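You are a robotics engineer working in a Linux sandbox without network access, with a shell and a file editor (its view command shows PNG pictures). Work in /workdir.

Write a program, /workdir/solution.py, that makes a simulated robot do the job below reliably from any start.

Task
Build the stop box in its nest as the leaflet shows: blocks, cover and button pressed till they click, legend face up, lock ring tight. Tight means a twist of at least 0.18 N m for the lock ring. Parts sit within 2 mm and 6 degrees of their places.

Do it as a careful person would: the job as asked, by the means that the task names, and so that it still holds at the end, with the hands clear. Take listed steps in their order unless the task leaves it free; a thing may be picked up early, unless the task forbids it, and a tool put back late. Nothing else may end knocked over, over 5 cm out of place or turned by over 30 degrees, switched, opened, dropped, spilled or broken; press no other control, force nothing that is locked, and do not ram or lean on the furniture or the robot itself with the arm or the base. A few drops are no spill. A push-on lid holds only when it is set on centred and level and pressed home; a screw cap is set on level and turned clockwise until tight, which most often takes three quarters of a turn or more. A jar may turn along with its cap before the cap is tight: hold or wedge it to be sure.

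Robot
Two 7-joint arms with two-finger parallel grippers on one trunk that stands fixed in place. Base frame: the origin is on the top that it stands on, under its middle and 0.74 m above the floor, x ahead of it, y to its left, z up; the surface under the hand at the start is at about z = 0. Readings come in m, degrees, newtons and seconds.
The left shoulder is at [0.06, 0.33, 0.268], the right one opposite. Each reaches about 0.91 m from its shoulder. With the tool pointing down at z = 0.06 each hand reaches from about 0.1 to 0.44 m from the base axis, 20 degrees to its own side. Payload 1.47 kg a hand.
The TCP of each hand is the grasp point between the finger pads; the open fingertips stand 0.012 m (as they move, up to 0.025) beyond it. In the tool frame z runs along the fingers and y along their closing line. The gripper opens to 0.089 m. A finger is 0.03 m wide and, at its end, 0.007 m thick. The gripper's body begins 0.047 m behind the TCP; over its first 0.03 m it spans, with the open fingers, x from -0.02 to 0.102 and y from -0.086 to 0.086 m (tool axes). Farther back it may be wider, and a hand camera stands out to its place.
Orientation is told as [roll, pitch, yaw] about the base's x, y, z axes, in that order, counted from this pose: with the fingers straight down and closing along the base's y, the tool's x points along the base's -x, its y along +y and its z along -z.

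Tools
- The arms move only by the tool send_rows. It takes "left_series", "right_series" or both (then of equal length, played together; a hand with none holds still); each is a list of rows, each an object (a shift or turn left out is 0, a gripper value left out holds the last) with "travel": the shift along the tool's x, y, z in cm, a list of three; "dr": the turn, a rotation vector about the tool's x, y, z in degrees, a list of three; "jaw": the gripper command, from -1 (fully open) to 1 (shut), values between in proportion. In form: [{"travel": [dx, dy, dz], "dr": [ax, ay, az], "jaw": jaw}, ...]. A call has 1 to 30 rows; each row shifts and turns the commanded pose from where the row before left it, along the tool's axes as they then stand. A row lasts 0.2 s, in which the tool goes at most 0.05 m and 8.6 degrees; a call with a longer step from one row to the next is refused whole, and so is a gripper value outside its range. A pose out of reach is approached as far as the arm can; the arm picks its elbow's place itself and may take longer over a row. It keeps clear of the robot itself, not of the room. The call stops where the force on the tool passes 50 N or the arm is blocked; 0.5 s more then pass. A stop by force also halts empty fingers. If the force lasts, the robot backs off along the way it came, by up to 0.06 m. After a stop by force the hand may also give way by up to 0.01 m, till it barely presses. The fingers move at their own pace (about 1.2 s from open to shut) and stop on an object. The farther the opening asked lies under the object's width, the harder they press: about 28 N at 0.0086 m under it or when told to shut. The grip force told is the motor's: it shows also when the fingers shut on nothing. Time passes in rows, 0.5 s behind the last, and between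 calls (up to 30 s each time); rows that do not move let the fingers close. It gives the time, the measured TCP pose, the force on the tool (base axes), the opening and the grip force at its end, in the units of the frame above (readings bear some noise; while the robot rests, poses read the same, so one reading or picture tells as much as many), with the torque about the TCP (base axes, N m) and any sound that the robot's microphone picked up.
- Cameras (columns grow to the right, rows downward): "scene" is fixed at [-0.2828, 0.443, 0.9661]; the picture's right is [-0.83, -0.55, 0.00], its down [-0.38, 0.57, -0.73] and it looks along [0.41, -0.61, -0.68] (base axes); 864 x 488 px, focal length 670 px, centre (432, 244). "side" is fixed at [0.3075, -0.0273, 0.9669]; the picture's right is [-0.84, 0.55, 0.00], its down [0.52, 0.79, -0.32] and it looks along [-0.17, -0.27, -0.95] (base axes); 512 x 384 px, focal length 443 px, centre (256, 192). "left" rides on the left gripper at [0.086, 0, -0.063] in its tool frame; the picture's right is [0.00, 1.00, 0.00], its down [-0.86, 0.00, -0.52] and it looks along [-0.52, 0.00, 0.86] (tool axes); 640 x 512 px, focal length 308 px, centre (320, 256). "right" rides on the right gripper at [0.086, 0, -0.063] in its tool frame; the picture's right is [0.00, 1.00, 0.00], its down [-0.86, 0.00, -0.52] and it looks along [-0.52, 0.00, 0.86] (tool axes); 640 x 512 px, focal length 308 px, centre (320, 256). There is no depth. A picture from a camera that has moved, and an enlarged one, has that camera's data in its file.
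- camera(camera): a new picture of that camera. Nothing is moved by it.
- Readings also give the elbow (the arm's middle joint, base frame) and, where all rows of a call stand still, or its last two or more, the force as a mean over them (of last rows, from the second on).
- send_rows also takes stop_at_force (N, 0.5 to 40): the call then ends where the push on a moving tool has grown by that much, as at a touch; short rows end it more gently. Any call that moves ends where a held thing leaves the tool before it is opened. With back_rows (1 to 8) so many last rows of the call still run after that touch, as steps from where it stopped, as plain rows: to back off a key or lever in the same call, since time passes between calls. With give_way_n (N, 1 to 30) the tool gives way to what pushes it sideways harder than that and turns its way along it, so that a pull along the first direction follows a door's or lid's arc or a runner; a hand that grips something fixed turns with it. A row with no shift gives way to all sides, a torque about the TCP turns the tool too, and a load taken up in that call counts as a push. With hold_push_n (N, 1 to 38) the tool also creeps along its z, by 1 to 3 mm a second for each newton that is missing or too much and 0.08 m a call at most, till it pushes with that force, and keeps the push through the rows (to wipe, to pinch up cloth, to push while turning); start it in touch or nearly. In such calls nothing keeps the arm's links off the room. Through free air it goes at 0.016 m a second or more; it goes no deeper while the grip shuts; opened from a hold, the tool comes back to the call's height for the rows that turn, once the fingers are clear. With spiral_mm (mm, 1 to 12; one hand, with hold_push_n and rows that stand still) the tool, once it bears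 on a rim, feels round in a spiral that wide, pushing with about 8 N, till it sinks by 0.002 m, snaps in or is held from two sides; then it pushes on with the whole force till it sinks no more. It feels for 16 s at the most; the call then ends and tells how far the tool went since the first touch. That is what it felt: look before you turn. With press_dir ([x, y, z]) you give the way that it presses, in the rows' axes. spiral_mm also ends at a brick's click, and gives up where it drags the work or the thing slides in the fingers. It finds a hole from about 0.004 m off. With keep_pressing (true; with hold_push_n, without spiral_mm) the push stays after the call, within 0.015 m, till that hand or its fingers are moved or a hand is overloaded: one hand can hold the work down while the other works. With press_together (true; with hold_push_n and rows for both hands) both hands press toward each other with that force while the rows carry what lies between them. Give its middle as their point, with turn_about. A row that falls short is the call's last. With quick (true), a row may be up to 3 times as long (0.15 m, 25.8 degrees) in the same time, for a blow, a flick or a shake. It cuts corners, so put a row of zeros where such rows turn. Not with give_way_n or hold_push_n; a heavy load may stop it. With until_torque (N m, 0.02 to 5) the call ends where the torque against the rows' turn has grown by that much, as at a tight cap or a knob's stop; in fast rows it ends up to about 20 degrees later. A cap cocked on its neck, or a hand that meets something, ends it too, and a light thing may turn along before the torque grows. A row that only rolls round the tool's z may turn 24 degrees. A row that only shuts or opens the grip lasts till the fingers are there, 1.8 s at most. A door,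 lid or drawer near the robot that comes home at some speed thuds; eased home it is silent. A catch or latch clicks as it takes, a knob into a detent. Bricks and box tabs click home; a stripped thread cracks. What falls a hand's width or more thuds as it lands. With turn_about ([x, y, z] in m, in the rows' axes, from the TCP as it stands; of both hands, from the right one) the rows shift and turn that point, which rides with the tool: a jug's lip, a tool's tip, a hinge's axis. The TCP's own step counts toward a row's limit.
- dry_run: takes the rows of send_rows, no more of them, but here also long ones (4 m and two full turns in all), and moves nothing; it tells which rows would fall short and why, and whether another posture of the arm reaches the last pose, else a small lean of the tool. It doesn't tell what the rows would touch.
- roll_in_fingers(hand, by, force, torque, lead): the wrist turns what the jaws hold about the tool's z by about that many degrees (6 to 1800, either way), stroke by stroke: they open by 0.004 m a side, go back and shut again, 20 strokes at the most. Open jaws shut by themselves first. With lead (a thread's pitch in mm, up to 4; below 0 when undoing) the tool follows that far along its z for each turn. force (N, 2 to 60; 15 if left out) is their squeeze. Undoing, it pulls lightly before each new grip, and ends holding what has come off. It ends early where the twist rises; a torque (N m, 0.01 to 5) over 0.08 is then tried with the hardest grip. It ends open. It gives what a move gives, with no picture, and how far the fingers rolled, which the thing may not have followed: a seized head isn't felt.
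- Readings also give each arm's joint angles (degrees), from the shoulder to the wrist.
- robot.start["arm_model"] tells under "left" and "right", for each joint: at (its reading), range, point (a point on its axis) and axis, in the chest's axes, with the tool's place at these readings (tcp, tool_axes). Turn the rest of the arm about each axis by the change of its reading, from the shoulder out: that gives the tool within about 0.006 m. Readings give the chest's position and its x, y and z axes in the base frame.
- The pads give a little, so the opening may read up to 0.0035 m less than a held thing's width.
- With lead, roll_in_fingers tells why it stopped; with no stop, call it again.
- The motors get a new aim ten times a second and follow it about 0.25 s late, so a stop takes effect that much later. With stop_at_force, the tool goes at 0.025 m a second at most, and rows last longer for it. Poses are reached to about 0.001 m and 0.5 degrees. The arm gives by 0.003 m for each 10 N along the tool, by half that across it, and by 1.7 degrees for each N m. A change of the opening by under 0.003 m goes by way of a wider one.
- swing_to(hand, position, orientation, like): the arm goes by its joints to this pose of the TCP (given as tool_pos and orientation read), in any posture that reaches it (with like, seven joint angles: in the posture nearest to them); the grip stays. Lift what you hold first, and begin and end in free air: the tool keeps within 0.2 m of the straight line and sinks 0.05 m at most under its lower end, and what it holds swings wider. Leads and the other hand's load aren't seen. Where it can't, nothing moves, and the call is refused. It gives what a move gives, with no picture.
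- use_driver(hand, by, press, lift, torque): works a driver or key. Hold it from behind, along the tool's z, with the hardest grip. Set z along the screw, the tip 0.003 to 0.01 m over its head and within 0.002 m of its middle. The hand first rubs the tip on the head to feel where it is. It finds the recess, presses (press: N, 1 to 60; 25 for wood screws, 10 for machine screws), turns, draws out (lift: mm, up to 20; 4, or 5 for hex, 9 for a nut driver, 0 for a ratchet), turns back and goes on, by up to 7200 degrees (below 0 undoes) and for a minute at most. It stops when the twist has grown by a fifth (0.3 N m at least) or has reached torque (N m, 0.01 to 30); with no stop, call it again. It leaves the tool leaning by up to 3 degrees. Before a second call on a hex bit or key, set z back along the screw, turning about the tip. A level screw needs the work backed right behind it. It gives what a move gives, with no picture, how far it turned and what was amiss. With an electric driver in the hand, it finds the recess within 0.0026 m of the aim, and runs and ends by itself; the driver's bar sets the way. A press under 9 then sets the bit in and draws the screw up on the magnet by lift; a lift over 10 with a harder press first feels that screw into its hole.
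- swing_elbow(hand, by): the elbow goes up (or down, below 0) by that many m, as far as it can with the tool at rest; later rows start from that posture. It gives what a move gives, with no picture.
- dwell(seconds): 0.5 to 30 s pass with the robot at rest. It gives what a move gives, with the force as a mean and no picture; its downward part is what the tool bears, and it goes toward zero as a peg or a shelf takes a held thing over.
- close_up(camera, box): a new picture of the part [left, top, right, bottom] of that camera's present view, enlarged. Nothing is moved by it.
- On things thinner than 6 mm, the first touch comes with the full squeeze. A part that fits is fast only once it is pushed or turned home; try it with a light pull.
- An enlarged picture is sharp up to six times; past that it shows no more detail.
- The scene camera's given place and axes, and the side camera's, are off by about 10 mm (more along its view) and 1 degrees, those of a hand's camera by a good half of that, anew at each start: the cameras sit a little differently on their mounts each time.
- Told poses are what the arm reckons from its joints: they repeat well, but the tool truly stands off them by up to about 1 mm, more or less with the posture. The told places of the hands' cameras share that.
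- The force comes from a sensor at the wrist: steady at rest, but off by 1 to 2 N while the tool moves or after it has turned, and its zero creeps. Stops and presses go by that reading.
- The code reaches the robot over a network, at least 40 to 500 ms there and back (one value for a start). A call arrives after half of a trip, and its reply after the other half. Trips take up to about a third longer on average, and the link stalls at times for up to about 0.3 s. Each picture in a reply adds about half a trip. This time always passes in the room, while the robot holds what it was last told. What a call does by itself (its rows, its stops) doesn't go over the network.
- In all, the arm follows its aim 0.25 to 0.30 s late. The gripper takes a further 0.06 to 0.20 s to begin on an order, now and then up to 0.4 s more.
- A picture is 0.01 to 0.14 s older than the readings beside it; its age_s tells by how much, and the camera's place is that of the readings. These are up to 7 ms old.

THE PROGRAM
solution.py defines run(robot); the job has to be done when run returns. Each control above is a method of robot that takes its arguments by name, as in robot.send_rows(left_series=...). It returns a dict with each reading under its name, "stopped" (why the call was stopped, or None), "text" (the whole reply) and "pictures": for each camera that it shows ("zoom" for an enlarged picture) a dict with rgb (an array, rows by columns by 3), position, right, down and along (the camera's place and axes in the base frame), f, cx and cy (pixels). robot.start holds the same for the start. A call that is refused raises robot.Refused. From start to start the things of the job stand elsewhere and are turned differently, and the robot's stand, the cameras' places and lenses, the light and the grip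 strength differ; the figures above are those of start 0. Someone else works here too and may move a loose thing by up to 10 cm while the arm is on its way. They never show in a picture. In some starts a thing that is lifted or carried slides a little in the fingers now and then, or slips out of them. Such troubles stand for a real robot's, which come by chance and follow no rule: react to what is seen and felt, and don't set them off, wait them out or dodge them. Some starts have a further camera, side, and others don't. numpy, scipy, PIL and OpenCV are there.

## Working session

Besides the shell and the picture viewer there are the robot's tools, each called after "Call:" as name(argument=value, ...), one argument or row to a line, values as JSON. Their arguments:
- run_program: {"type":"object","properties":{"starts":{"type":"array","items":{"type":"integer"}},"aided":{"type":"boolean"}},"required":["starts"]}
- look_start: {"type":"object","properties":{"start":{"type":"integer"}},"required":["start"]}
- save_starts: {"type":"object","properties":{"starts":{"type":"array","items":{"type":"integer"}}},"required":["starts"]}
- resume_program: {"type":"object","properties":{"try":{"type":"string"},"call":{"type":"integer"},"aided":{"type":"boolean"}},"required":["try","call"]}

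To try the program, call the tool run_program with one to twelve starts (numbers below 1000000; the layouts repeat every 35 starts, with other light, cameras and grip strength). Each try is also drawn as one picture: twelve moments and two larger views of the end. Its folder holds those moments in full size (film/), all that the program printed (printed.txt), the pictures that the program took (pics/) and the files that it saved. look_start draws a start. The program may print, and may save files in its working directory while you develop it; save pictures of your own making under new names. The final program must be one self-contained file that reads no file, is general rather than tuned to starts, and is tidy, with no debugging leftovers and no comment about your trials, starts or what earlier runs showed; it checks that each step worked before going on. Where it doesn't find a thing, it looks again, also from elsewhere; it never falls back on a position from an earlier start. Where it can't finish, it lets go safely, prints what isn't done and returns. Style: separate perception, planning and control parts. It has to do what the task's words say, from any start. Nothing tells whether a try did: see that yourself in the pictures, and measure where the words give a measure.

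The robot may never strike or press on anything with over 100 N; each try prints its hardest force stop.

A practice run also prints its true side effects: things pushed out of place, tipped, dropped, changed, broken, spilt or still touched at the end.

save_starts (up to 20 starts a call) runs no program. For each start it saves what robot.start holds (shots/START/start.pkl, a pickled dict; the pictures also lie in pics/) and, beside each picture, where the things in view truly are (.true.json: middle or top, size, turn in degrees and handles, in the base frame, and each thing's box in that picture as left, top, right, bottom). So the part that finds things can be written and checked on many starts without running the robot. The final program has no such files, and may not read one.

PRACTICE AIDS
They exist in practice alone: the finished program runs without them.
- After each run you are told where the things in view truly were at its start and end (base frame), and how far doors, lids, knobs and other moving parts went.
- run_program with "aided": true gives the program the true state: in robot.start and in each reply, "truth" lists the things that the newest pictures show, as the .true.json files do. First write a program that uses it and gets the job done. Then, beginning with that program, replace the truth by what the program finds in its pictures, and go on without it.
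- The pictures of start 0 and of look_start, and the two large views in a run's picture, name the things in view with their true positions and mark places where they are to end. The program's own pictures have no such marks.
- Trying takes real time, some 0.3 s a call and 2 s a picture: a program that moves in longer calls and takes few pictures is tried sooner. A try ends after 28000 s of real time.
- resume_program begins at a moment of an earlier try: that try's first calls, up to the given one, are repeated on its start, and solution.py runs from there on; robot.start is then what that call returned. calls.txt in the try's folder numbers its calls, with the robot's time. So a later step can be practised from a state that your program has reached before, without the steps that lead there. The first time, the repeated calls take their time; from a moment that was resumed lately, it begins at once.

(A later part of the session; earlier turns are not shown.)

Call:
run_program(
  starts=[275,282,283,284,285,286,287,288,289,290,291,292],
)

```text
start 275: the program ran to its end; ended at 1285 s after 861 calls; force stops 0; side effects: none; picture: runs/079_start275/film.png
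truly, at the start (base frame, m): cable gland middle [0.286, -0.21, 0.01], turned -60.0 degrees; legend plate middle [0.258, -0.06, 0.018], turned -90.0 degrees; stop box cover middle [0.188, -0.518, 0.031], turned -105.0 degrees; lock ring middle [0.329, -0.456, 0.005], turned -134.0 degrees; mushroom button middle [0.164, -0.247, 0.014], turned 138.0 degrees; red contact block middle [0.076, -0.161, 0.022], turned 153.0 degrees; green contact block middle [0.404, -0.089, 0.022], turned 158.0 degrees; red contact block middle [0.218, -0.149, 0.022], turned 54.0 degrees; stop box base middle [0.233, -0.365, 0.021], turned -90.0 degrees; leaflet middle [0.501, -0.393, 0.133], turned -97.0 degrees; leaflet middle [0.522, 0.295, 0.133], turned -90.0 degrees; worn brake disc middle [0.183, 0.09, 0.008], turned -80.0 degrees; joint cover middle [0.223, 0.225, 0.083], turned -90.0 degrees
truly, at the end (base frame, m): cable gland middle [0.232, -0.41, 0.025], turned -91.0 degrees; legend plate middle [0.233, -0.365, 0.064], turned -91.0 degrees; stop box cover middle [0.233, -0.365, 0.06], turned -91.0 degrees; lock ring middle [0.233, -0.365, 0.07], turned 11.0 degrees; mushroom button middle [0.233, -0.365, 0.093], turned 85.0 degrees; red contact block middle [0.233, -0.349, 0.032], turned 89.0 degrees; green contact block middle [0.233, -0.365, 0.032], turned 90.0 degrees; red contact block middle [0.233, -0.381, 0.032], turned -91.0 degrees; stop box base middle [0.233, -0.365, 0.021], turned -91.0 degrees; leaflet middle [0.501, -0.393, 0.133], turned -97.0 degrees; joint cover middle [0.223, 0.225, 0.083], turned -90.0 degrees; leaflet middle [0.522, 0.295, 0.133], turned -90.0 degrees
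Trying again: the red block slipped out of the fingers.
Trying again: the legend slipped out of the fingers.
Trying again: the legend slipped out of the fingers.
Trying again: the fingers did not get hold of the legend.
Built: 5 parts clicked home, and the lock ring took 0.27 N m.

start 282: the program ran to its end; ended at 833 s after 503 calls; force stops 0; side effects: none; picture: runs/079_start282/film.png
truly, at the start (base frame, m): cable gland middle [0.334, -0.232, 0.01], turned 176.0 degrees; legend plate middle [0.358, -0.06, 0.018], turned -90.0 degrees; stop box cover middle [0.197, -0.491, 0.031], turned 127.0 degrees; lock ring middle [0.301, -0.574, 0.005], turned -81.0 degrees; mushroom button middle [0.489, -0.424, 0.014], turned -3.0 degrees; red contact block middle [0.473, -0.076, 0.022], turned 5.0 degrees; green contact block middle [0.322, -0.166, 0.022], turned 168.0 degrees; red contact block middle [0.461, -0.244, 0.022], turned -67.0 degrees; stop box base middle [0.333, -0.365, 0.021], turned -90.0 degrees; worn brake disc middle [0.283, 0.09, 0.008], turned -80.0 degrees; joint cover middle [0.323, 0.225, 0.083], turned -90.0 degrees; leaflet middle [0.629, -0.338, 0.133], turned -88.0 degrees
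truly, at the end (base frame, m): cable gland middle [0.333, -0.41, 0.025], turned -91.0 degrees; legend plate middle [0.333, -0.365, 0.064], turned -91.0 degrees; stop box cover middle [0.333, -0.365, 0.06], turned 179.0 degrees; lock ring middle [0.333, -0.365, 0.07], turned -164.0 degrees; mushroom button middle [0.333, -0.365, 0.093], turned -94.0 degrees; red contact block middle [0.333, -0.349, 0.032], turned -91.0 degrees; green contact block middle [0.333, -0.365, 0.032], turned 89.0 degrees; red contact block middle [0.333, -0.381, 0.032], turned 90.0 degrees; stop box base middle [0.333, -0.365, 0.021], turned -91.0 degrees; leaflet middle [0.629, -0.338, 0.133], turned -88.0 degrees; joint cover middle [0.323, 0.225, 0.083], turned -90.0 degrees
Trying again: the gland does not sit in the fingers as it should.
Built: 5 parts clicked home, and the lock ring took 0.26 N m.

start 283: the program ran to its end; ended at 625 s after 464 calls; force stops 0; side effects: none; picture: runs/079_start283/film.png
truly, at the start (base frame, m): cable gland middle [0.406, 0.225, 0.01], turned -121.0 degrees; legend plate middle [0.308, 0.19, 0.018], turned -90.0 degrees; stop box cover middle [0.288, -0.302, 0.031], turned -66.0 degrees; lock ring middle [0.315, -0.003, 0.005], turned -58.0 degrees; mushroom button middle [0.154, -0.127, 0.014], turned 129.0 degrees; red contact block middle [0.416, -0.138, 0.022], turned -142.0 degrees; green contact block middle [0.19, 0.045, 0.022], turned 174.0 degrees; red contact block middle [0.252, 0.154, 0.022], turned -20.0 degrees; leaflet middle [0.559, -0.116, 0.133], turned -91.0 degrees; stop box base middle [0.283, -0.115, 0.021], turned -90.0 degrees; worn brake disc middle [0.233, 0.34, 0.008], turned -80.0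 degrees
truly, at the end (base frame, m): cable gland middle [0.283, -0.159, 0.025], turned -90.0 degrees; legend plate middle [0.283, -0.115, 0.064], turned -91.0 degrees; stop box cover middle [0.283, -0.115, 0.06], turned -90.0 degrees; lock ring middle [0.283, -0.115, 0.07], turned -67.0 degrees; mushroom button middle [0.282, -0.115, 0.093], turned 113.0 degrees; red contact block middle [0.283, -0.131, 0.032], turned -90.0 degrees; green contact block middle [0.283, -0.115, 0.032], turned 90.0 degrees; red contact block middle [0.283, -0.099, 0.032], turned 90.0 degrees; stop box base middle [0.283, -0.115, 0.021], turned -90.0 degrees; joint cover middle [0.273, 0.475, 0.083], turned -90.0 degrees; leaflet middle [0.559, -0.116, 0.133], turned -91.0 degrees; leaflet middle [0.572, 0.545, 0.133], turned -90.0 degrees; worn brake disc middle [0.233, 0.34, 0.008], turned -80.0 degrees
truly, parts that move: top tool cabinet drawer slides from 0 (shut) to 375 (open) mm: 0 at the start, 0 to 0 on the way, 0 at the end
Built: 5 parts clicked home, and the lock ring took 0.32 N m.

start 284: the program ran to its end; ended at 687 s after 544 calls; force stops 0; side effects: none; picture: runs/079_start284/film.png
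truly, at the start (base frame, m): cable gland middle [0.466, -0.318, 0.01], turned -82.0 degrees; legend plate middle [0.358, -0.06, 0.018], turned -90.0 degrees; stop box cover middle [0.37, -0.502, 0.031], turned 132.0 degrees; lock ring middle [0.33, -0.254, 0.005], turned 11.0 degrees; mushroom button middle [0.267, -0.263, 0.014], turned -57.0 degrees; red contact block middle [0.212, -0.321, 0.022], turned -15.0 degrees; green contact block middle [0.418, -0.182, 0.022], turned -152.0 degrees; red contact block middle [0.224, -0.199, 0.022], turned 113.0 degrees; stop box base middle [0.333, -0.365, 0.021], turned -90.0 degrees; leaflet middle [0.619, -0.276, 0.133], turned -94.0 degrees; joint cover middle [0.323, 0.225, 0.083], turned -90.0 degrees; leaflet middle [0.622, 0.295, 0.133], turned -90.0 degrees
truly, at the end (base frame, m): cable gland middle [0.332, -0.41, 0.025], turned -90.0 degrees; legend plate middle [0.332, -0.365, 0.064], turned -90.0 degrees; stop box cover middle [0.333, -0.365, 0.06], turned -180.0 degrees; lock ring middle [0.333, -0.365, 0.07], turned 3.0 degrees; mushroom button middle [0.332, -0.365, 0.093], turned -132.0 degrees; red contact block middle [0.333, -0.349, 0.032], turned -90.0 degrees; green contact block middle [0.333, -0.365, 0.032], turned -90.0 degrees; red contact block middle [0.333, -0.381, 0.032], turned -90.0 degrees; stop box base middle [0.333, -0.365, 0.021], turned -90.0 degrees; leaflet middle [0.619, -0.276, 0.133], turned -94.0 degrees; joint cover middle [0.323, 0.225, 0.083], turned -90.0 degrees
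Trying again: the gland slipped out of the fingers.
Built: 5 parts clicked home, and the lock ring took 0.28 N m.

start 285: the program ran to its end; ended at 691 s after 573 calls; force stops 0; side effects: none; picture: runs/079_start285/film.png
truly, at the start (base frame, m): cable gland middle [0.149, -0.158, 0.01], turned 84.0 degrees; legend plate middle [0.258, -0.06, 0.018], turned -90.0 degrees; stop box cover middle [0.287, -0.208, 0.031], turned 162.0 degrees; lock ring middle [0.362, -0.427, 0.005], turned -18.0 degrees; mushroom button middle [0.194, -0.246, 0.014], turned 24.0 degrees; red contact block middle [0.261, -0.485, 0.022], turned 172.0 degrees; green contact block middle [0.23, 0.016, 0.022], turned -24.0 degrees; red contact block middle [0.324, -0.117, 0.022], turned 179.0 degrees; leaflet middle [0.529, -0.33, 0.133], turned -91.0 degrees; stop box base middle [0.233, -0.365, 0.021], turned -90.0 degrees; leaflet middle [0.522, 0.295, 0.133], turned -90.0 degrees; joint cover middle [0.223, 0.225, 0.083], turned -90.0 degrees; safety goggles middle [0.418, -0.88, 0.257], turned -80.0 degrees; worn brake disc middle [0.183, 0.09, 0.008], turned -80.0 degrees
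truly, at the end (base frame, m): cable gland middle [0.233, -0.41, 0.025], turned -91.0 degrees; legend plate middle [0.233, -0.365, 0.064], turned -91.0 degrees; stop box cover middle [0.233, -0.365, 0.06], turned 90.0 degrees; lock ring middle [0.233, -0.365, 0.07], turned 108.0 degrees; mushroom button middle [0.233, -0.365, 0.093], turned 148.0 degrees; red contact block middle [0.233, -0.349, 0.032], turned 89.0 degrees; green contact block middle [0.233, -0.365, 0.032], turned 89.0 degrees; red contact block middle [0.233, -0.381, 0.032], turned 89.0 degrees; stop box base middle [0.233, -0.365, 0.021], turned -91.0 degrees; leaflet middle [0.529, -0.33, 0.133], turned -91.0 degrees; joint cover middle [0.223, 0.225, 0.083], turned -90.0 degrees; leaflet middle [0.522, 0.295, 0.133], turned -90.0 degrees
Trying again: the green block slipped out of the fingers.
Trying again: the button slipped out of the fingers.
Built: 5 parts clicked home, and the lock ring took 0.28 N m.

start 286: the program ran to its end; ended at 649 s after 582 calls; force stops 0; side effects: none; picture: runs/079_start286/film.png
truly, at the start (base frame, m): cable gland middle [0.3, -0.476, 0.01], turned -141.0 degrees; legend plate middle [0.358, -0.06, 0.018], turned -90.0 degrees; stop box cover middle [0.416, -0.531, 0.031], turned 177.0 degrees; lock ring middle [0.443, -0.367, 0.005], turned 49.0 degrees; mushroom button middle [0.203, -0.612, 0.014], turned 114.0 degrees; red contact block middle [0.413, -0.2, 0.022], turned 102.0 degrees; green contact block middle [0.187, -0.25, 0.022], turned 130.0 degrees; red contact block middle [0.255, -0.28, 0.022], turned -97.0 degrees; stop box base middle [0.333, -0.365, 0.021], turned -90.0 degrees; leaflet middle [0.625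, -0.328, 0.133], turned -91.0 degrees; worn brake disc middle [0.283, 0.09, 0.008], turned -80.0 degrees; joint cover middle [0.323, 0.225, 0.083], turned -90.0 degrees; safety goggles middle [0.518, -0.88, 0.257], turned -80.0 degrees
truly, at the end (base frame, m): cable gland middle [0.332, -0.41, 0.025], turned -91.0 degrees; legend plate middle [0.333, -0.365, 0.064], turned -91.0 degrees; stop box cover middle [0.333, -0.365, 0.06], turned 89.0 degrees; lock ring middle [0.333, -0.365, 0.07], turned 176.0 degrees; mushroom button middle [0.333, -0.365, 0.093], turned 64.0 degrees; red contact block middle [0.333, -0.349, 0.032], turned -90.0 degrees; green contact block middle [0.333, -0.365, 0.032], turned 89.0 degrees; red contact block middle [0.333, -0.381, 0.032], turned 89.0 degrees; stop box base middle [0.333, -0.365, 0.021], turned -91.0 degrees; leaflet middle [0.625, -0.328, 0.133], turned -91.0 degrees; joint cover middle [0.323, 0.225, 0.083], turned -90.0 degrees
Trying again: the red block slipped out of the fingers.
Trying again: the cover slipped out of the fingers.
Built: 5 parts clicked home, and the lock ring took 0.28 N m.

start 287: the program ran to its end; ended at 488 s after 426 calls; force stops 0; side effects: none; picture: runs/079_start287/film.png
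truly, at the start (base frame, m): cable gland middle [0.342, -0.201, 0.01], turned -56.0 degrees; legend plate middle [0.358, -0.06, 0.018], turned -90.0 degrees; stop box cover middle [0.382, -0.562, 0.031], turned 6.0 degrees; lock ring middle [0.414, -0.201, 0.005], turned 173.0 degrees; mushroom button middle [0.231, -0.373, 0.014], turned -145.0 degrees; red contact block middle [0.136, -0.143, 0.022], turned 18.0 degrees; green contact block middle [0.435, -0.306, 0.022], turned -14.0 degrees; red contact block middle [0.325, -0.274, 0.022], turned -52.0 degrees; stop box base middle [0.333, -0.365, 0.021], turned -90.0 degrees; worn brake disc middle [0.283, 0.09, 0.008], turned -80.0 degrees; leaflet middle [0.628, -0.337, 0.133], turned -89.0 degrees; joint cover middle [0.323, 0.225, 0.083], turned -90.0 degrees
truly, at the end (base frame, m): cable gland middle [0.333, -0.41, 0.025], turned -91.0 degrees; legend plate middle [0.333, -0.365, 0.064], turned -91.0 degrees; stop box cover middle [0.333, -0.365, 0.06], turned -91.0 degrees; lock ring middle [0.333, -0.365, 0.07], turned 118.0 degrees; mushroom button middle [0.333, -0.365, 0.093], turned -11.0 degrees; red contact block middle [0.333, -0.381, 0.032], turned -90.0 degrees; green contact block middle [0.333, -0.365, 0.032], turned 90.0 degrees; red contact block middle [0.333, -0.349, 0.032], turned 89.0 degrees; stop box base middle [0.333, -0.365, 0.021], turned -91.0 degrees; leaflet middle [0.628, -0.337, 0.133], turned -89.0 degrees; joint cover middle [0.323, 0.225, 0.083], turned -90.0 degrees
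Built: 5 parts clicked home, and the lock ring took 0.31 N m.

start 288: the program ran to its end; ended at 714 s after 617 calls; force stops 0; side effects: none; picture: runs/079_start288/film.png
truly, at the start (base frame, m): cable gland middle [0.197, -0.444, 0.01], turned -163.0 degrees; legend plate middle [0.358, -0.06, 0.018], turned -90.0 degrees; stop box cover middle [0.293, -0.553, 0.031], turned 98.0 degrees; lock ring middle [0.491, -0.159, 0.005], turned 77.0 degrees; mushroom button middle [0.399, -0.472, 0.014], turned 45.0 degrees; red contact block middle [0.199, -0.244, 0.022], turned 113.0 degrees; green contact block middle [0.27, -0.212, 0.022], turned 106.0 degrees; red contact block middle [0.465, -0.237, 0.022], turned -68.0 degrees; stop box base middle [0.333, -0.365, 0.021], turned -90.0 degrees; leaflet middle [0.634, -0.4, 0.133], turned -90.0 degrees; joint cover middle [0.323, 0.225, 0.083], turned -90.0 degrees; worn brake disc middle [0.283, 0.09, 0.008], turned -80.0 degrees; leaflet middle [0.622, 0.295, 0.133], turned -90.0 degrees
truly, at the end (base frame, m): cable gland middle [0.333, -0.41, 0.025], turned -91.0 degrees; legend plate middle [0.333, -0.365, 0.064], turned -92.0 degrees; stop box cover middle [0.333, -0.365, 0.06], turned 90.0 degrees; lock ring middle [0.333, -0.365, 0.07], turned -42.0 degrees; mushroom button middle [0.333, -0.365, 0.093], turned 76.0 degrees; red contact block middle [0.333, -0.381, 0.032], turned 89.0 degrees; green contact block middle [0.333, -0.365, 0.032], turned -90.0 degrees; red contact block middle [0.333, -0.349, 0.032], turned 89.0 degrees; stop box base middle [0.333, -0.365, 0.021], turned -91.0 degrees; leaflet middle [0.634, -0.4, 0.133], turned -90.0 degrees; joint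 cover middle [0.323, 0.225, 0.083], turned -90.0 degrees
Trying again: the ring slipped out of the fingers.
Built: 5 parts clicked home, and the lock ring took 0.24 N m.

start 289: the program ran to its end; ended at 384 s after 252 calls; force stops 0; side effects: none; picture: runs/079_start289/film.png
truly, at the start (base frame, m): cable gland middle [0.442, -0.08, 0.01], turned 76.0 degrees; legend plate middle [0.358, -0.06, 0.018], turned -90.0 degrees; stop box cover middle [0.45, -0.286, 0.031], turned -155.0 degrees; lock ring middle [0.224, -0.451, 0.005], turned -79.0 degrees; mushroom button middle [0.281, -0.191, 0.014], turned -26.0 degrees; red contact block middle [0.314, -0.292, 0.022], turned 145.0 degrees; green contact block middle [0.438, -0.174, 0.022], turned -172.0 degrees; red contact block middle [0.157, 0.002, 0.022], turned 58.0 degrees; stop box base middle [0.333, -0.365, 0.021], turned -90.0 degrees; leaflet middle [0.626, -0.357, 0.133], turned -87.0 degrees; worn brake disc middle [0.283, 0.09, 0.008], turned -80.0 degrees; joint cover middle [0.323, 0.225, 0.083], turned -90.0 degrees; leaflet middle [0.622, 0.295, 0.133], turned -90.0 degrees
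truly, at the end (base frame, m): cable gland middle [0.442, -0.08, 0.01], turned 76.0 degrees; legend plate middle [0.358, -0.06, 0.018], turned -90.0 degrees; stop box cover middle [0.45, -0.286, 0.031], turned -155.0 degrees; lock ring middle [0.224, -0.451, 0.005], turned -79.0 degrees; mushroom button middle [0.281, -0.191, 0.014], turned -26.0 degrees; red contact block middle [0.314, -0.292, 0.022], turned 145.0 degrees; green contact block middle [0.15, 0.207, 0.022], turned 10.0 degrees; red contact block middle [0.333, -0.349, 0.032], turned -90.0 degrees; stop box base middle [0.333, -0.365, 0.021], turned -90.0 degrees; joint cover middle [0.323, 0.225, 0.083], turned -90.0 degrees; leaflet middle [0.626, -0.357, 0.133], turned -87.0 degrees
Trying again: the green block slipped out of the fingers.
Trying again: the green block slipped out of the fingers.
Trying again: the green block slipped out of the fingers.
Stopped: the green block was not found. Not done: green block, red block, gland, cover, legend, ring, button.

start 290: the program ran to its end; ended at 719 s after 622 calls; force stops 0; side effects: none; picture: runs/079_start290/film.png
truly, at the start (base frame, m): cable gland middle [0.395, -0.113, 0.01], turned -129.0 degrees; legend plate middle [0.308, 0.19, 0.018], turned -90.0 degrees; stop box cover middle [0.289, -0.247, 0.031], turned -128.0 degrees; lock ring middle [0.297, -0.001, 0.005], turned 176.0 degrees; mushroom button middle [0.137, -0.207, 0.014], turned 74.0 degrees; red contact block middle [0.137, -0.096, 0.022], turned -23.0 degrees; green contact block middle [0.416, -0.178, 0.022], turned 110.0 degrees; red contact block middle [0.179, 0.087, 0.022], turned 163.0 degrees; leaflet middle [0.577, -0.056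, 0.133], turned -91.0 degrees; safety goggles middle [0.468, -0.63, 0.257], turned -80.0 degrees; stop box base middle [0.283, -0.115, 0.021], turned -90.0 degrees; top tool cabinet drawer middle [0.366, -0.78, 0.123], slid to 0.0 (shut 0.0, open 0.375)
truly, at the end (base frame, m): cable gland middle [0.283, -0.16, 0.025], turned -90.0 degrees; legend plate middle [0.283, -0.116, 0.064], turned -90.0 degrees; stop box cover middle [0.283, -0.115, 0.06], turned 180.0 degrees; lock ring middle [0.283, -0.115, 0.07], turned 164.0 degrees; mushroom button middle [0.283, -0.115, 0.093], turned 57.0 degrees; red contact block middle [0.283, -0.131, 0.032], turned -91.0 degrees; green contact block middle [0.283, -0.115, 0.032], turned -90.0 degrees; red contact block middle [0.283, -0.099, 0.032], turned 90.0 degrees; stop box base middle [0.283, -0.115, 0.021], turned -90.0 degrees; joint cover middle [0.273, 0.475, 0.083], turned -90.0 degrees; leaflet middle [0.577, -0.056, 0.133], turned -91.0 degrees; leaflet middle [0.572, 0.545, 0.133], turned -90.0 degrees; worn brake disc middle [0.233, 0.34, 0.008], turned -80.0 degrees
truly, parts that move: top tool cabinet drawer slides from 0 (shut) to 375 (open) mm: 0 at the start, 0 to 0 on the way, 0 at the end
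Trying again: the green block slipped out of the fingers.
Trying again: the fingers did not get hold of the gland.
Trying again: the ring slipped out of the fingers.
Built: 5 parts clicked home, and the lock ring took 0.26 N m.

start 291: the program ran to its end; ended at 556 s after 495 calls; force stops 0; side effects: none; picture: runs/079_start291/film.png
truly, at the start (base frame, m): cable gland middle [0.278, -0.118, 0.01], turned -114.0 degrees; legend plate middle [0.358, -0.06, 0.018], turned -90.0 degrees; stop box cover middle [0.359, -0.233, 0.031], turned -4.0 degrees; lock ring middle [0.435, -0.208, 0.005], turned 72.0 degrees; mushroom button middle [0.442, -0.31, 0.014], turned 18.0 degrees; red contact block middle [0.236, -0.253, 0.022], turned 140.0 degrees; green contact block middle [0.193, -0.485, 0.022], turned -104.0 degrees; red contact block middle [0.164, -0.34, 0.022], turned 5.0 degrees; leaflet middle [0.61, -0.322, 0.133], turned -92.0 degrees; stop box base middle [0.333, -0.365, 0.021], turned -90.0 degrees; joint cover middle [0.323, 0.225, 0.083], turned -90.0 degrees; worn brake disc middle [0.283, 0.09, 0.008], turned -80.0 degrees; leaflet middle [0.622, 0.295, 0.133], turned -90.0 degrees; safety goggles middle [0.518, -0.88, 0.257], turned -80.0 degrees
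truly, at the end (base frame, m): cable gland middle [0.333, -0.41, 0.025], turned -91.0 degrees; legend plate middle [0.333, -0.365, 0.064], turned -91.0 degrees; stop box cover middle [0.333, -0.365, 0.06], turned -1.0 degrees; lock ring middle [0.333, -0.365, 0.07], turned -26.0 degrees; mushroom button middle [0.333, -0.365, 0.093], turned -147.0 degrees; red contact block middle [0.333, -0.381, 0.032], turned 89.0 degrees; green contact block middle [0.333, -0.365, 0.032], turned -91.0 degrees; red contact block middle [0.333, -0.349, 0.032], turned 90.0 degrees; stop box base middle [0.333, -0.365, 0.021], turned -91.0 degrees; leaflet middle [0.61, -0.322, 0.133], turned -92.0 degrees; joint cover middle [0.323, 0.225, 0.083], turned -90.0 degrees
Built: 5 parts clicked home, and the lock ring took 0.27 N m.

start 292: the program ran to its end; ended at 560 s after 467 calls; force stops 0; side effects: none; picture: runs/079_start292/film.png
truly, at the start (base frame, m): cable gland middle [0.36, -0.203, 0.01], turned -150.0 degrees; legend plate middle [0.358, -0.06, 0.018], turned -90.0 degrees; stop box cover middle [0.234, -0.465, 0.031], turned 171.0 degrees; lock ring middle [0.128, -0.477, 0.005], turned -71.0 degrees; mushroom button middle [0.422, -0.552, 0.014], turned -167.0 degrees; red contact block middle [0.217, -0.388, 0.022], turned -161.0 degrees; green contact block middle [0.457, -0.335, 0.022], turned 81.0 degrees; red contact block middle [0.24, -0.186, 0.022], turned -2.0 degrees; joint cover middle [0.323, 0.225, 0.083], turned -90.0 degrees; worn brake disc middle [0.283, 0.09, 0.008], turned -80.0 degrees; leaflet middle [0.631, -0.334, 0.133], turned -91.0 degrees; leaflet middle [0.622, 0.295, 0.133], turned -90.0 degrees
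truly, at the end (base frame, m): cable gland middle [0.333, -0.41, 0.025], turned -90.0 degrees; legend plate middle [0.333, -0.365, 0.064], turned -91.0 degrees; stop box cover middle [0.333, -0.365, 0.06], turned 180.0 degrees; lock ring middle [0.333, -0.365, 0.07], turned 11.0 degrees; mushroom button middle [0.333, -0.365, 0.093], turned -136.0 degrees; red contact block middle [0.333, -0.381, 0.032], turned 90.0 degrees; green contact block middle [0.333, -0.365, 0.032], turned -90.0 degrees; red contact block middle [0.333, -0.349, 0.032], turned -91.0 degrees; stop box base middle [0.333, -0.365, 0.021], turned -90.0 degrees; leaflet middle [0.631, -0.334, 0.133], turned -91.0 degrees; joint cover middle [0.323, 0.225, 0.083], turned -90.0 degrees
Built: 5 parts clicked home, and the lock ring took 0.27 N m.
```

```bash
cd /workdir; grep -v "option\|marks" runs/079_start289/log.txt | sed -n '/STEP green/,$p' | cut -c1-200 | grep -v "^view" | head -230
```

```text
STEP green block
GRASP green block right [ 438.57 -174.8     0.      9.  ] lean 0 tool [ 431.66 -175.89   54.36 -171.  ] tilt 0 34 49 True cost -3
    117.8 r send_ 2 [ 332.9 -356.3  150.1  -89.9] F [ 0.  -0.2  0.1] tz -0.01 gap 44.1 0.0 J [-35   1 161  84]
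    119.2 r send_ 1 [ 332.7 -356.2  150.1  -89.9] F [-0.1 -0.1  0. ] tz -0.01 gap 48.6 0.1 J [-34   1 161  84]
    125.3 r swing 0 [ 432.2 -176.3  150.2 -171. ] F [ 0.7 -0.8  0.3] tz -0.01 gap 48.6 0.2 J [  -6   -5  138 -166]
    127.3 r send_ 2 [ 432.5 -176.1  109.3 -171.1] F [ 0.6 -0.7  0.5] tz 0.0 gap 48.6 0.1 J [  -2   -4  140 -166]
settle green block 0.9 [-1.  0.]
fit green block [-0.47 -0.   -0.    0.   -0.   -1.23] 0.99
    131.9 r dwell 0 [ 432.2 -176.2  109.4 -171.1] F [ 0.8 -0.8  0.3] tz -0.01 gap 48.6 0.1 J [  -2   -4  140 -166]
    133.1 r send_ 1 [ 431.3 -176.6  109.4 -172.1] F [ 0.6 -0.8  0.5] tz -0.01 gap 48.6 0.0 J [  -2   -4  141 -165]
    136.7 r send_ 13 [ 432.  -176.2   54.2 -172.1] F [-0.4  0.2  0.1] tz 0.01 gap 48.6 0.1 J [   6   -4  143 -166]
    138.6 r send_ 1 [ 432.1 -176.2   54.6 -172.1] F [-0.3  0.2  0.1] tz 0.01 gap 33.8 25.0 J [   6   -4  143 -166]
    140.2 r send_ 3 [ 432.1 -176.3   59.5 -172.1] F [ 0.  -0.2 -0.2] tz -0.01 gap 33.8 25.1 J [   5   -4  143 -166]
    142.1 r send_ 4 [ 431.5 -176.6  109.6 -172.1] F [-0.2 -0.3  0.1] tz -0.02 gap 23.9 0.0 J [  -2   -4  141 -165]
    143.7 r send_ 1 [ 431.7 -176.5  109.8 -172.1] F [ 0.1 -0.5 -0.2] tz -0.01 gap 0.0 22.7 J [  -2   -4  141 -165]
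    145.4 r send_ 1 [ 431.7 -176.5  109.8 -172.1] F [ 0.1 -0.4 -0.2] tz -0.01 gap 38.0 0.0 J [  -2   -4  141 -165]
SLIPPED green block
MISHAP the green block slipped out of the fingers
LEAD green block [ 437.74 -175.72   15.  ]
    148.2 r send_ 2 [ 431.6 -176.1  150.3 -172.1] F [-0.1  0.2 -0.3] tz -0.01 gap 38.0 0.1 J [  -7   -4  138 -165]
    150.3 r send_ 1 [ 431.8 -176.   150.  -172.1] F [ 0.1 -0.1 -0.3] tz 0.0 gap 88.9 0.0 J [  -7   -4  138 -165]
    157.2 r swing 0 [ 363.9 -113.   149.6  -89.9] F [-0.8  0.4 -0.7] tz 0.02 gap 88.9 0.1 J [ -8   2 139 133]
    159.5 r swing 0 [ 437.2 -162.2  149.7  -89.8] F [-0.8  0.6 -0.4] tz 0.02 gap 88.9 0.0 J [ -2  -4 133 123]
    162.2 r send_ 2 [ 437.5 -163.4  104.3  -89.9] F [-0.8  0.5 -0.5] tz 0.02 gap 88.9 0.0 J [  3  -4 136 124]
    165.2 r send_ 2 [ 437.6 -163.3  149.9  -89.8] F [-0.8  0.4 -0.6] tz 0.02 gap 88.9 0.0 J [ -2  -4 133 122]
    166.6 r swing 0 [ 362.3 -113.   149.6  -89.8] F [-1.1  0.6 -1. ] tz 0.03 gap 88.9 0.1 J [ -9   3 139 133]
    170.6 r swing 0 [ 426.5 -181.8  150.5   30.1] F [-1.   0.8 -0.7] tz -0.03 gap 88.9 0.2 J [-13   0 147 -10]
    172.4 r send_ 2 [ 426.9 -181.9  104.9   30. ] F [-0.8  1.  -0.8] tz -0.02 gap 88.9 0.0 J [ -7   0 150 -10]
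    175.1 r send_ 2 [ 426.4 -182.   150.7   30. ] F [-0.7  0.8 -0.9] tz -0.02 gap 88.9 0.1 J [-13   0 147 -10]
    178.6 r swing 0 [ 437.8 -175.9  165.3  149.9] F [0.  0.1 0. ] tz -0.01 gap 88.9 0.0 J [  -7   -5  136 -127]
locate green block 1.84 flat 1.84 [ 438.   -175.5    21.96] lean 0.2 0.0
thing green block [ 438.   -175.49   -0.   -171.94] 0
thing red block [ 313.97 -293.93    0.    147.  ] 0.86
thing gland [439.5  -91.22   0.    75.  ] 0.87
thing cover [ 450.63 -285.73    0.     24.  ] 0.89
thing legend [357.96 -60.49  16.   -90.01] 0.89
thing ring [ 224.6  -451.52    0.      0.  ] 0.68
thing button [ 280.76 -192.64    0.      0.  ] 0.93
GRASP green block right [ 438.   -175.49   -0.   -171.94] lean 0 tool [ 431.07 -176.47   54.36 -171.94] tilt 0 34 49 True cost -4
    185.9 r send_ 1 [ 437.5 -176.1  164.5  149.8] F [-0.3  0.3 -0.3] tz 0.0 gap 48.6 0.0 J [  -7   -5  136 -127]
    187.8 r swing 0 [ 431.2 -176.7  150.5 -171.8] F [ 0.  -0.4 -0.1] tz -0.01 gap 48.6 0.1 J [  -7    0  138 -166]
    189.6 r send_ 2 [ 431.4 -176.4  109.3 -171.9] F [ 0.2 -0.2 -0.1] tz -0.01 gap 48.6 0.1 J [  -2    0  141 -166]
settle green block 0.9 [-1.  0.]
fit green block [-0.4   0.07 -0.    0.   -0.    0.09] 0.97
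    194.4 r dwell 0 [ 431.3 -176.5  109.5 -171.9] F [ 0.2  0.1 -0.2] tz 0.0 gap 48.6 0.1 J [  -2    0  141 -166]
    195.6 r send_ 1 [ 431.3 -176.5  109.5 -171.9] F [ 0.3  0.1 -0.1] tz 0.0 gap 48.6 0.0 J [  -2    0  141 -166]
    199.2 r send_ 13 [ 430.7 -176.8   54.6 -171.9] F [-0.6 -0.1 -0.1] tz 0.0 gap 48.6 0.1 J [   6    0  143 -166]
    201.1 r send_ 1 [ 430.8 -176.8   54.8 -171.9] F [-0.5  0.   0.3] tz 0.0 gap 33.8 25.4 J [   6    0  143 -166]
    202.7 r send_ 3 [ 430.7 -176.9   59.3 -171.9] F [0.1 0.  0.2] tz 0.0 gap 33.8 25.3 J [   5    0  143 -166]
    204.5 r send_ 4 [ 430.9 -176.7  109.1 -171.9] F [-0.1 -0.3 -0.1] tz -0.01 gap 33.8 25.6 J [  -2    1  141 -166]
    206.6 r send_ 2 [ 430.3 -177.   150.6 -171.9] F [ 0.2  0.2 -0.1] tz 0.0 gap 33.8 25.1 J [  -7    1  138 -166]
    209.1 r swing 0 [ 421.9 -216.9  153.6  141.9] F [-0.2  0.2 -0.5] tz 0.01 gap 23.9 0.0 J [ -11    1  142 -125] heard: thud stopped (right hand): the held thing left the tool; the commanded pose is 
    210.7 r send_ 1 [ 421.8 -216.4  153.9  142.4] F [-0.2  0.1  0.3] tz 0.0 gap 0.0 23.0 J [ -12    1  142 -125]
    212.6 r send_ 1 [ 421.8 -216.4  153.8  142.4] F [-0.3  0.1  0. ] tz 0.0 gap 38.0 0.0 J [ -11    1  142 -125]
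SLIPPED green block
MISHAP the green block slipped out of the fingers
LEAD green block [ 427.28 -220.54   15.  ]
    216.0 r send_ 1 [ 421.8 -216.4  153.8  142.4] F [-0.4  0.  -0.2] tz 0.0 gap 88.5 0.1 J [ -11    1  142 -125]
    221.5 r swing 0 [ 332.4 -197.6  150.3  -60. ] F [-0.8  0.9 -0.5] tz 0.02 gap 88.9 0.1 J [-27   1 156  96]
    223.1 r swing 0 [ 421.4 -209.9  150.5  -60. ] F [-0.8  0.7 -0.8] tz 0.02 gap 88.9 0.0 J [-11  -3 143  90]
    225.1 r send_ 2 [ 421.6 -209.8  104.5  -60. ] F [-0.5  0.8 -0.4] tz 0.01 gap 88.9 0.1 J [ -6  -2 146  92]
    227.9 r send_ 2 [ 421.  -209.8  150.6  -60. ] F [-0.7  0.6 -0.7] tz 0.01 gap 88.9 0.1 J [-12  -2 143  90]
    229.4 r swing 0 [ 331.8 -197.7  149.8  -60. ] F [-0.9  0.6 -0.5] tz 0.02 gap 88.9 0.0 J [-27   1 157  97]
    233.5 r swing 0 [ 420.8 -231.7  149.7   60.1] F [-0.5  0.8 -0.6] tz -0.01 gap 88.9 0.1 J [-16  -1 149 -54]
    235.5 r send_ 2 [ 421.2 -231.6  104.    60.1] F [-0.7  0.7 -0.9] tz -0.02 gap 88.9 0.0 J [ -9  -1 152 -56]
    238.0 r send_ 2 [ 420.4 -231.7  149.7   60.1] F [-0.9  0.8 -0.8] tz -0.01 gap 88.5 0.2 J [-16  -1 149 -53]
    239.9 r swing 0 [ 379.1 -136.3  223.2  119.9] F [-0.5  0.7 -0.1] tz 0.0 gap 88.5 0.0 J [-14   1 134 -64]
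locate green block 1.51 flat 1.38 [ 434.76 -130.01   15.97] lean 90.0 90.0
LEAD green block [ 434.92 -130.21   17.1 ]
    248.6 r swing 0 [ 434.6 -117.8  150.2  -89.8] F [-0.3  0.4 -0.2] tz 0.02 gap 88.5 0.0 J [  1   5 128 128]
    250.4 r send_ 2 [ 435.3 -117.3  106.2  -89.8] F [-0.3  0.4 -0.6] tz 0.02 gap 88.9 0.1 J [  6   5 131 129]
    253.2 r send_ 2 [ 435.1 -117.5  150.2  -89.7] F [-0.5  0.5 -0.4] tz 0.02 gap 88.5 0.1 J [  1   5 128 128]
    257.1 r swing 0 [ 424.1 -136.4  150.2   30.1] F [-0.7  0.8 -0.2] tz -0.01 gap 88.5 0.0 J [-10  -1 144  -2]
    259.2 r send_ 2 [ 423.6 -136.6  105.8   30. ] F [-0.5  0.2 -0.9] tz 0.0 gap 88.9 0.0 J [ -4  -1 146  -3]
    262.0 r send_ 2 [ 423.4 -136.8  149.5   30.1] F [-0.9  0.8 -0.7] tz -0.01 gap 88.5 0.1 J [-10  -1 144  -2]
    265.7 r swing 0 [ 446.1 -136.2  150.   150.2] F [ 0.  -0.1 -0.4] tz 0.0 gap 88.9 0.1 J [   2   -7  128 -132]
    267.7 r send_ 2 [ 445.9 -136.6  106.1  150.1] F [-0.2  0.5  0. ] tz 0.01 gap 88.9 0.0 J [   6   -6  130 -133]
locate green block 1.88 flat 1.88 [ 434.77 -131.07   16.91] lean 89.9 90.0
thing green block [ 434.73 -153.07   17.1   179.88] 0
thing red block [ 313.97 -293.93    0.    147.  ] 0.86
thing gland [439.5  -91.22   0.    75.  ] 0.87
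thing cover [ 450.63 -285.73    0.     24.  ] 0.89
thing legend [357.96 -60.49  16.   -90.01] 0.89
thing ring [ 224.6  -451.52    0.      0.  ] 0.68
thing button [ 280.76 -192.64    0.      0.  ] 0.93
GRASP green block right [ 434.73 -153.07   17.1   179.88] lean 90 tool [ 434.77 -131.88   48.59   89.88] tilt 15 12 28 False cost 14
    275.2 r send_ 2 [ 445.7 -136.8  149.5  150.1] F [-0.3  0.1 -0.6] tz 0.0 gap 88.5 0.2 J [   2   -6  128 -131]
    277.6 r send_ 1 [ 445.8 -136.9  150.4  150.1] F [-0.5  0.  -0.5] tz -0.01 gap 28.1 0.0 J [   2   -6  128 -131]
    280.5 r swing 0 [ 434.9 -113.8  149.8   89.9] F [-0.9  0.9  0. ] tz 0.04 gap 28.1 0.1 J [  5  -2 124 -47]
    282.4 r send_ 2 [ 435.5 -113.7  104.2   90. ] F [-0.7  0.9 -0.1] tz 0.03 gap 28.1 0.1 J [ 10  -2 126 -45]
    286.0 r dwell 0 [ 435.1 -113.9  104.2   90. ] F [-0.8  0.6 -0.2] tz 0.04 gap 28.1 0.1 J [ 10  -2 126 -45]
    287.4 r send_ 1 [ 435.1 -113.9  104.2   90. ] F [-0.6  0.7 -0.3] tz 0.03 gap 28.1 0.0 J [ 10  -2 126 -45]
    290.8 r send_ 12 [ 434.7 -132.1   48.4   90. ] F [-0.3 -0.2  0.2] tz 0.0 gap 28.1 0.1 J [ 15  -3 130 -44]
    292.6 r send_ 1 [ 434.9 -131.9   48.7   90. ] F [-0.3  0.   0.4] tz 0.01 gap 12.2 25.7 J [ 15  -3 131 -44]
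    294.1 r send_ 3 [ 434.7 -131.9   54.    90. ] F [ 0.3  0.  -0.4] tz -0.02 gap 12.2 25.4 J [ 14  -3 130 -44]
    296.1 r send_ 5 [ 435.  -113.1  104.2   90. ] F [ 0.3  0.1 -0.6] tz -0.01 gap 12.2 26.3 J [ 10  -2 126 -45]
    299.0 r send_ 4 [ 434.5 -113.9  199.9   90. ] F [ 0.1  0.1 -0.5] tz 0.0 gap 12.2 26.1 J [  1  -1 120 -48]
    304.6 r swing 0 [202.7 -80.7 199.9 -79.3] F [ 1.1 -1.  -1. ] tz -0.14 gap 11.8 0.0 J [ 22   0 111 163] heard: thud
    306.3 r send_ 6 [202.5 -81.3 199.9 -79. ] F [ 0.8 -1.4 -1. ] tz -0.08 gap 1.5 0.1 J [ 22   0 111 163] stopped in row 1 (right hand): the held thing left the tool; the commanded pose is now the mea
    308.0 r send_ 1 [202.6 -80.8 200.2 -79.2] F [ 1.  -1.2 -1. ] tz -0.1 gap 0.0 22.7 J [ 22   0 111 163]
    309.7 r send_ 1 [202.6 -80.8 200.1 -79.2] F [ 0.9 -0.9 -0.8] tz -0.09 gap 16.0 0.1 J [ 22   0 111 163]
SLIPPED green block
MISHAP the green block slipped out of the fingers
LEAD green block [ 208.21 -111.9    15.  ]
    313.0 r send_ 1 [202.6 -80.8 200.  -79.2] F [ 1.  -1.1 -0.8] tz -0.11 gap 88.9 0.0 J [ 22   0 111 163]
    315.4 r swing 0 [ 202.  -101.4  150.   -60. ] F [-0.1  0.  -0.6] tz 0.01 gap 88.9 0.0 J [-32   3 159 126]
    317.3 r send_ 2 [ 202.  -101.7  104.5  -60. ] F [ 0.   0.2 -0.3] tz 0.01 gap 88.9 0.0 J [-25   4 163 127]
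    319.9 r send_ 2 [ 201.8 -101.7  150.2  -59.9] F [ 0.4 -0.1 -1. ] tz -0.01 gap 88.9 0.1 J [-32   4 159 126]
    323.6 r swing 0 [ 201.8 -122.7  150.4   60.1] F [ 0.2  0.1 -0.7] tz 0.0 gap 88.9 0.0 J [-50  -6 171  -1]
    325.6 r send_ 2 [ 202.  -122.8  104.    60. ] F [ 0.1 -0.3 -0.5] tz 0.01 gap 88.9 0.1 J [-42  -6 176  -2]
    328.2 r send_ 2 [ 201.7 -123.3  150.    60. ] F [ 0.2 -0.2 -0.6] tz 0.01 gap 88.9 0.0 J [-50  -5 172  -2]
    332.0 r swing 0 [ 220.7 -112.   149.9  179.9] F [ 1.1 -0.7  0.1] tz -0.02 gap 88.9 0.1 J [ -30   -1  158 -134]
    333.9 r send_ 2 [ 220.6 -111.8  104.3 -180. ] F [ 1.1 -0.8  0.1] tz -0.02 gap 88.9 0.1 J [ -24   -1  162 -136]
locate green block 0.00 flat 0.00 [ 208.21 -111.9   199.43] lean 2.9 180.0
    340.0 r send_ 2 [ 220.8 -112.1  150.4  179.9] F [ 1.2 -0.9  0. ] tz -0.03 gap 88.9 0.1 J [ -31   -1  158 -134]
    344.8 r swing 0 [ 332.8 -184.   323.8  -29.9] F [-0.2  0.6 -0.1] tz 0.03 gap 88.9 0.0 J [-19   1 121  43]
    348.2 r swing 0 [ 194.1 -135.9  212.5   60. ] F [ 0.7  0.  -0.4] tz 0.02 gap 88.9 0.0 J [-59   1 165  -6]
    351.3 r swing 0 [ 250.  -150.3  380.4   44.7] F [ 0.5  0.  -0.9] tz 0.02 gap 88.9 0.0 J [-58   0 140  -3]
LEAD green block [154.91 198.69  27.  ]
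NO REACH [144.06 204.95 116.12 -30.  ]
NO REACH [154.91 186.16 116.12  90.  ]
NO REACH [ 165.75  204.95  116.12 -150.  ]
    356.5 r swing 0 [ 360.4 -230.   380.4   -0. ] F [ 0.3  0.5 -0.4] tz 0.01 gap 88.9 0.0 J [-30   0 120  19]
    359.6 r swing 0 [399.9 -50.3 380.   35. ] F [ 0.3 -0.3 -0.7] tz 0.02 gap 88.9 0.1 J [-22  -1 120   6]
    362.6 r swing 0 [340.   60.1 380.3  20.1] F [ 0.1  0.2 -0.8] tz -0.01 gap 88.9 0.1 J [ 2  4 90 34]
    365.8 r swing 0 [200.1 119.6 380.3  70.2] F [ 0.4 -0.2 -0.5] tz 0.02 gap 88.9 0.1 J [-16   3 115   2]
    370.2 r swing 0 [ 299.5 -400.4  379.7  -10. ] F [ 0.6  0.1 -1. ] tz -0.01 gap 88.9 0.1 J [-54   0 136  -8]
    373.3 r swing 0 [ 380.2 -480.2  380.1  -25.3] F [ 0.4  0.1 -0.4] tz -0.01 gap 88.9 0.0 J [-39   0 132   0]
    376.5 r swing 0 [ 200.  -520.4  380.2  -60.4] F [ 0.5 -0.1 -0.3] tz -0.03 gap 88.9 0.0 J [-63   0 142   9]
    380.7 r swing 0 [ 338.9 -519.7  380.3  -20.1] F [ 0.8  0.4 -0.3] tz -0.01 gap 88.9 0.0 J [-26   0 117 -14]
the green block was not found
    383.7 r send_ 1 [ 340.1 -520.2  379.9  -20.1] F [ 0.4  0.4 -0.4] tz -0.01 gap 88.9 0.0 J [-26   1 117 -14]
real time 407
```

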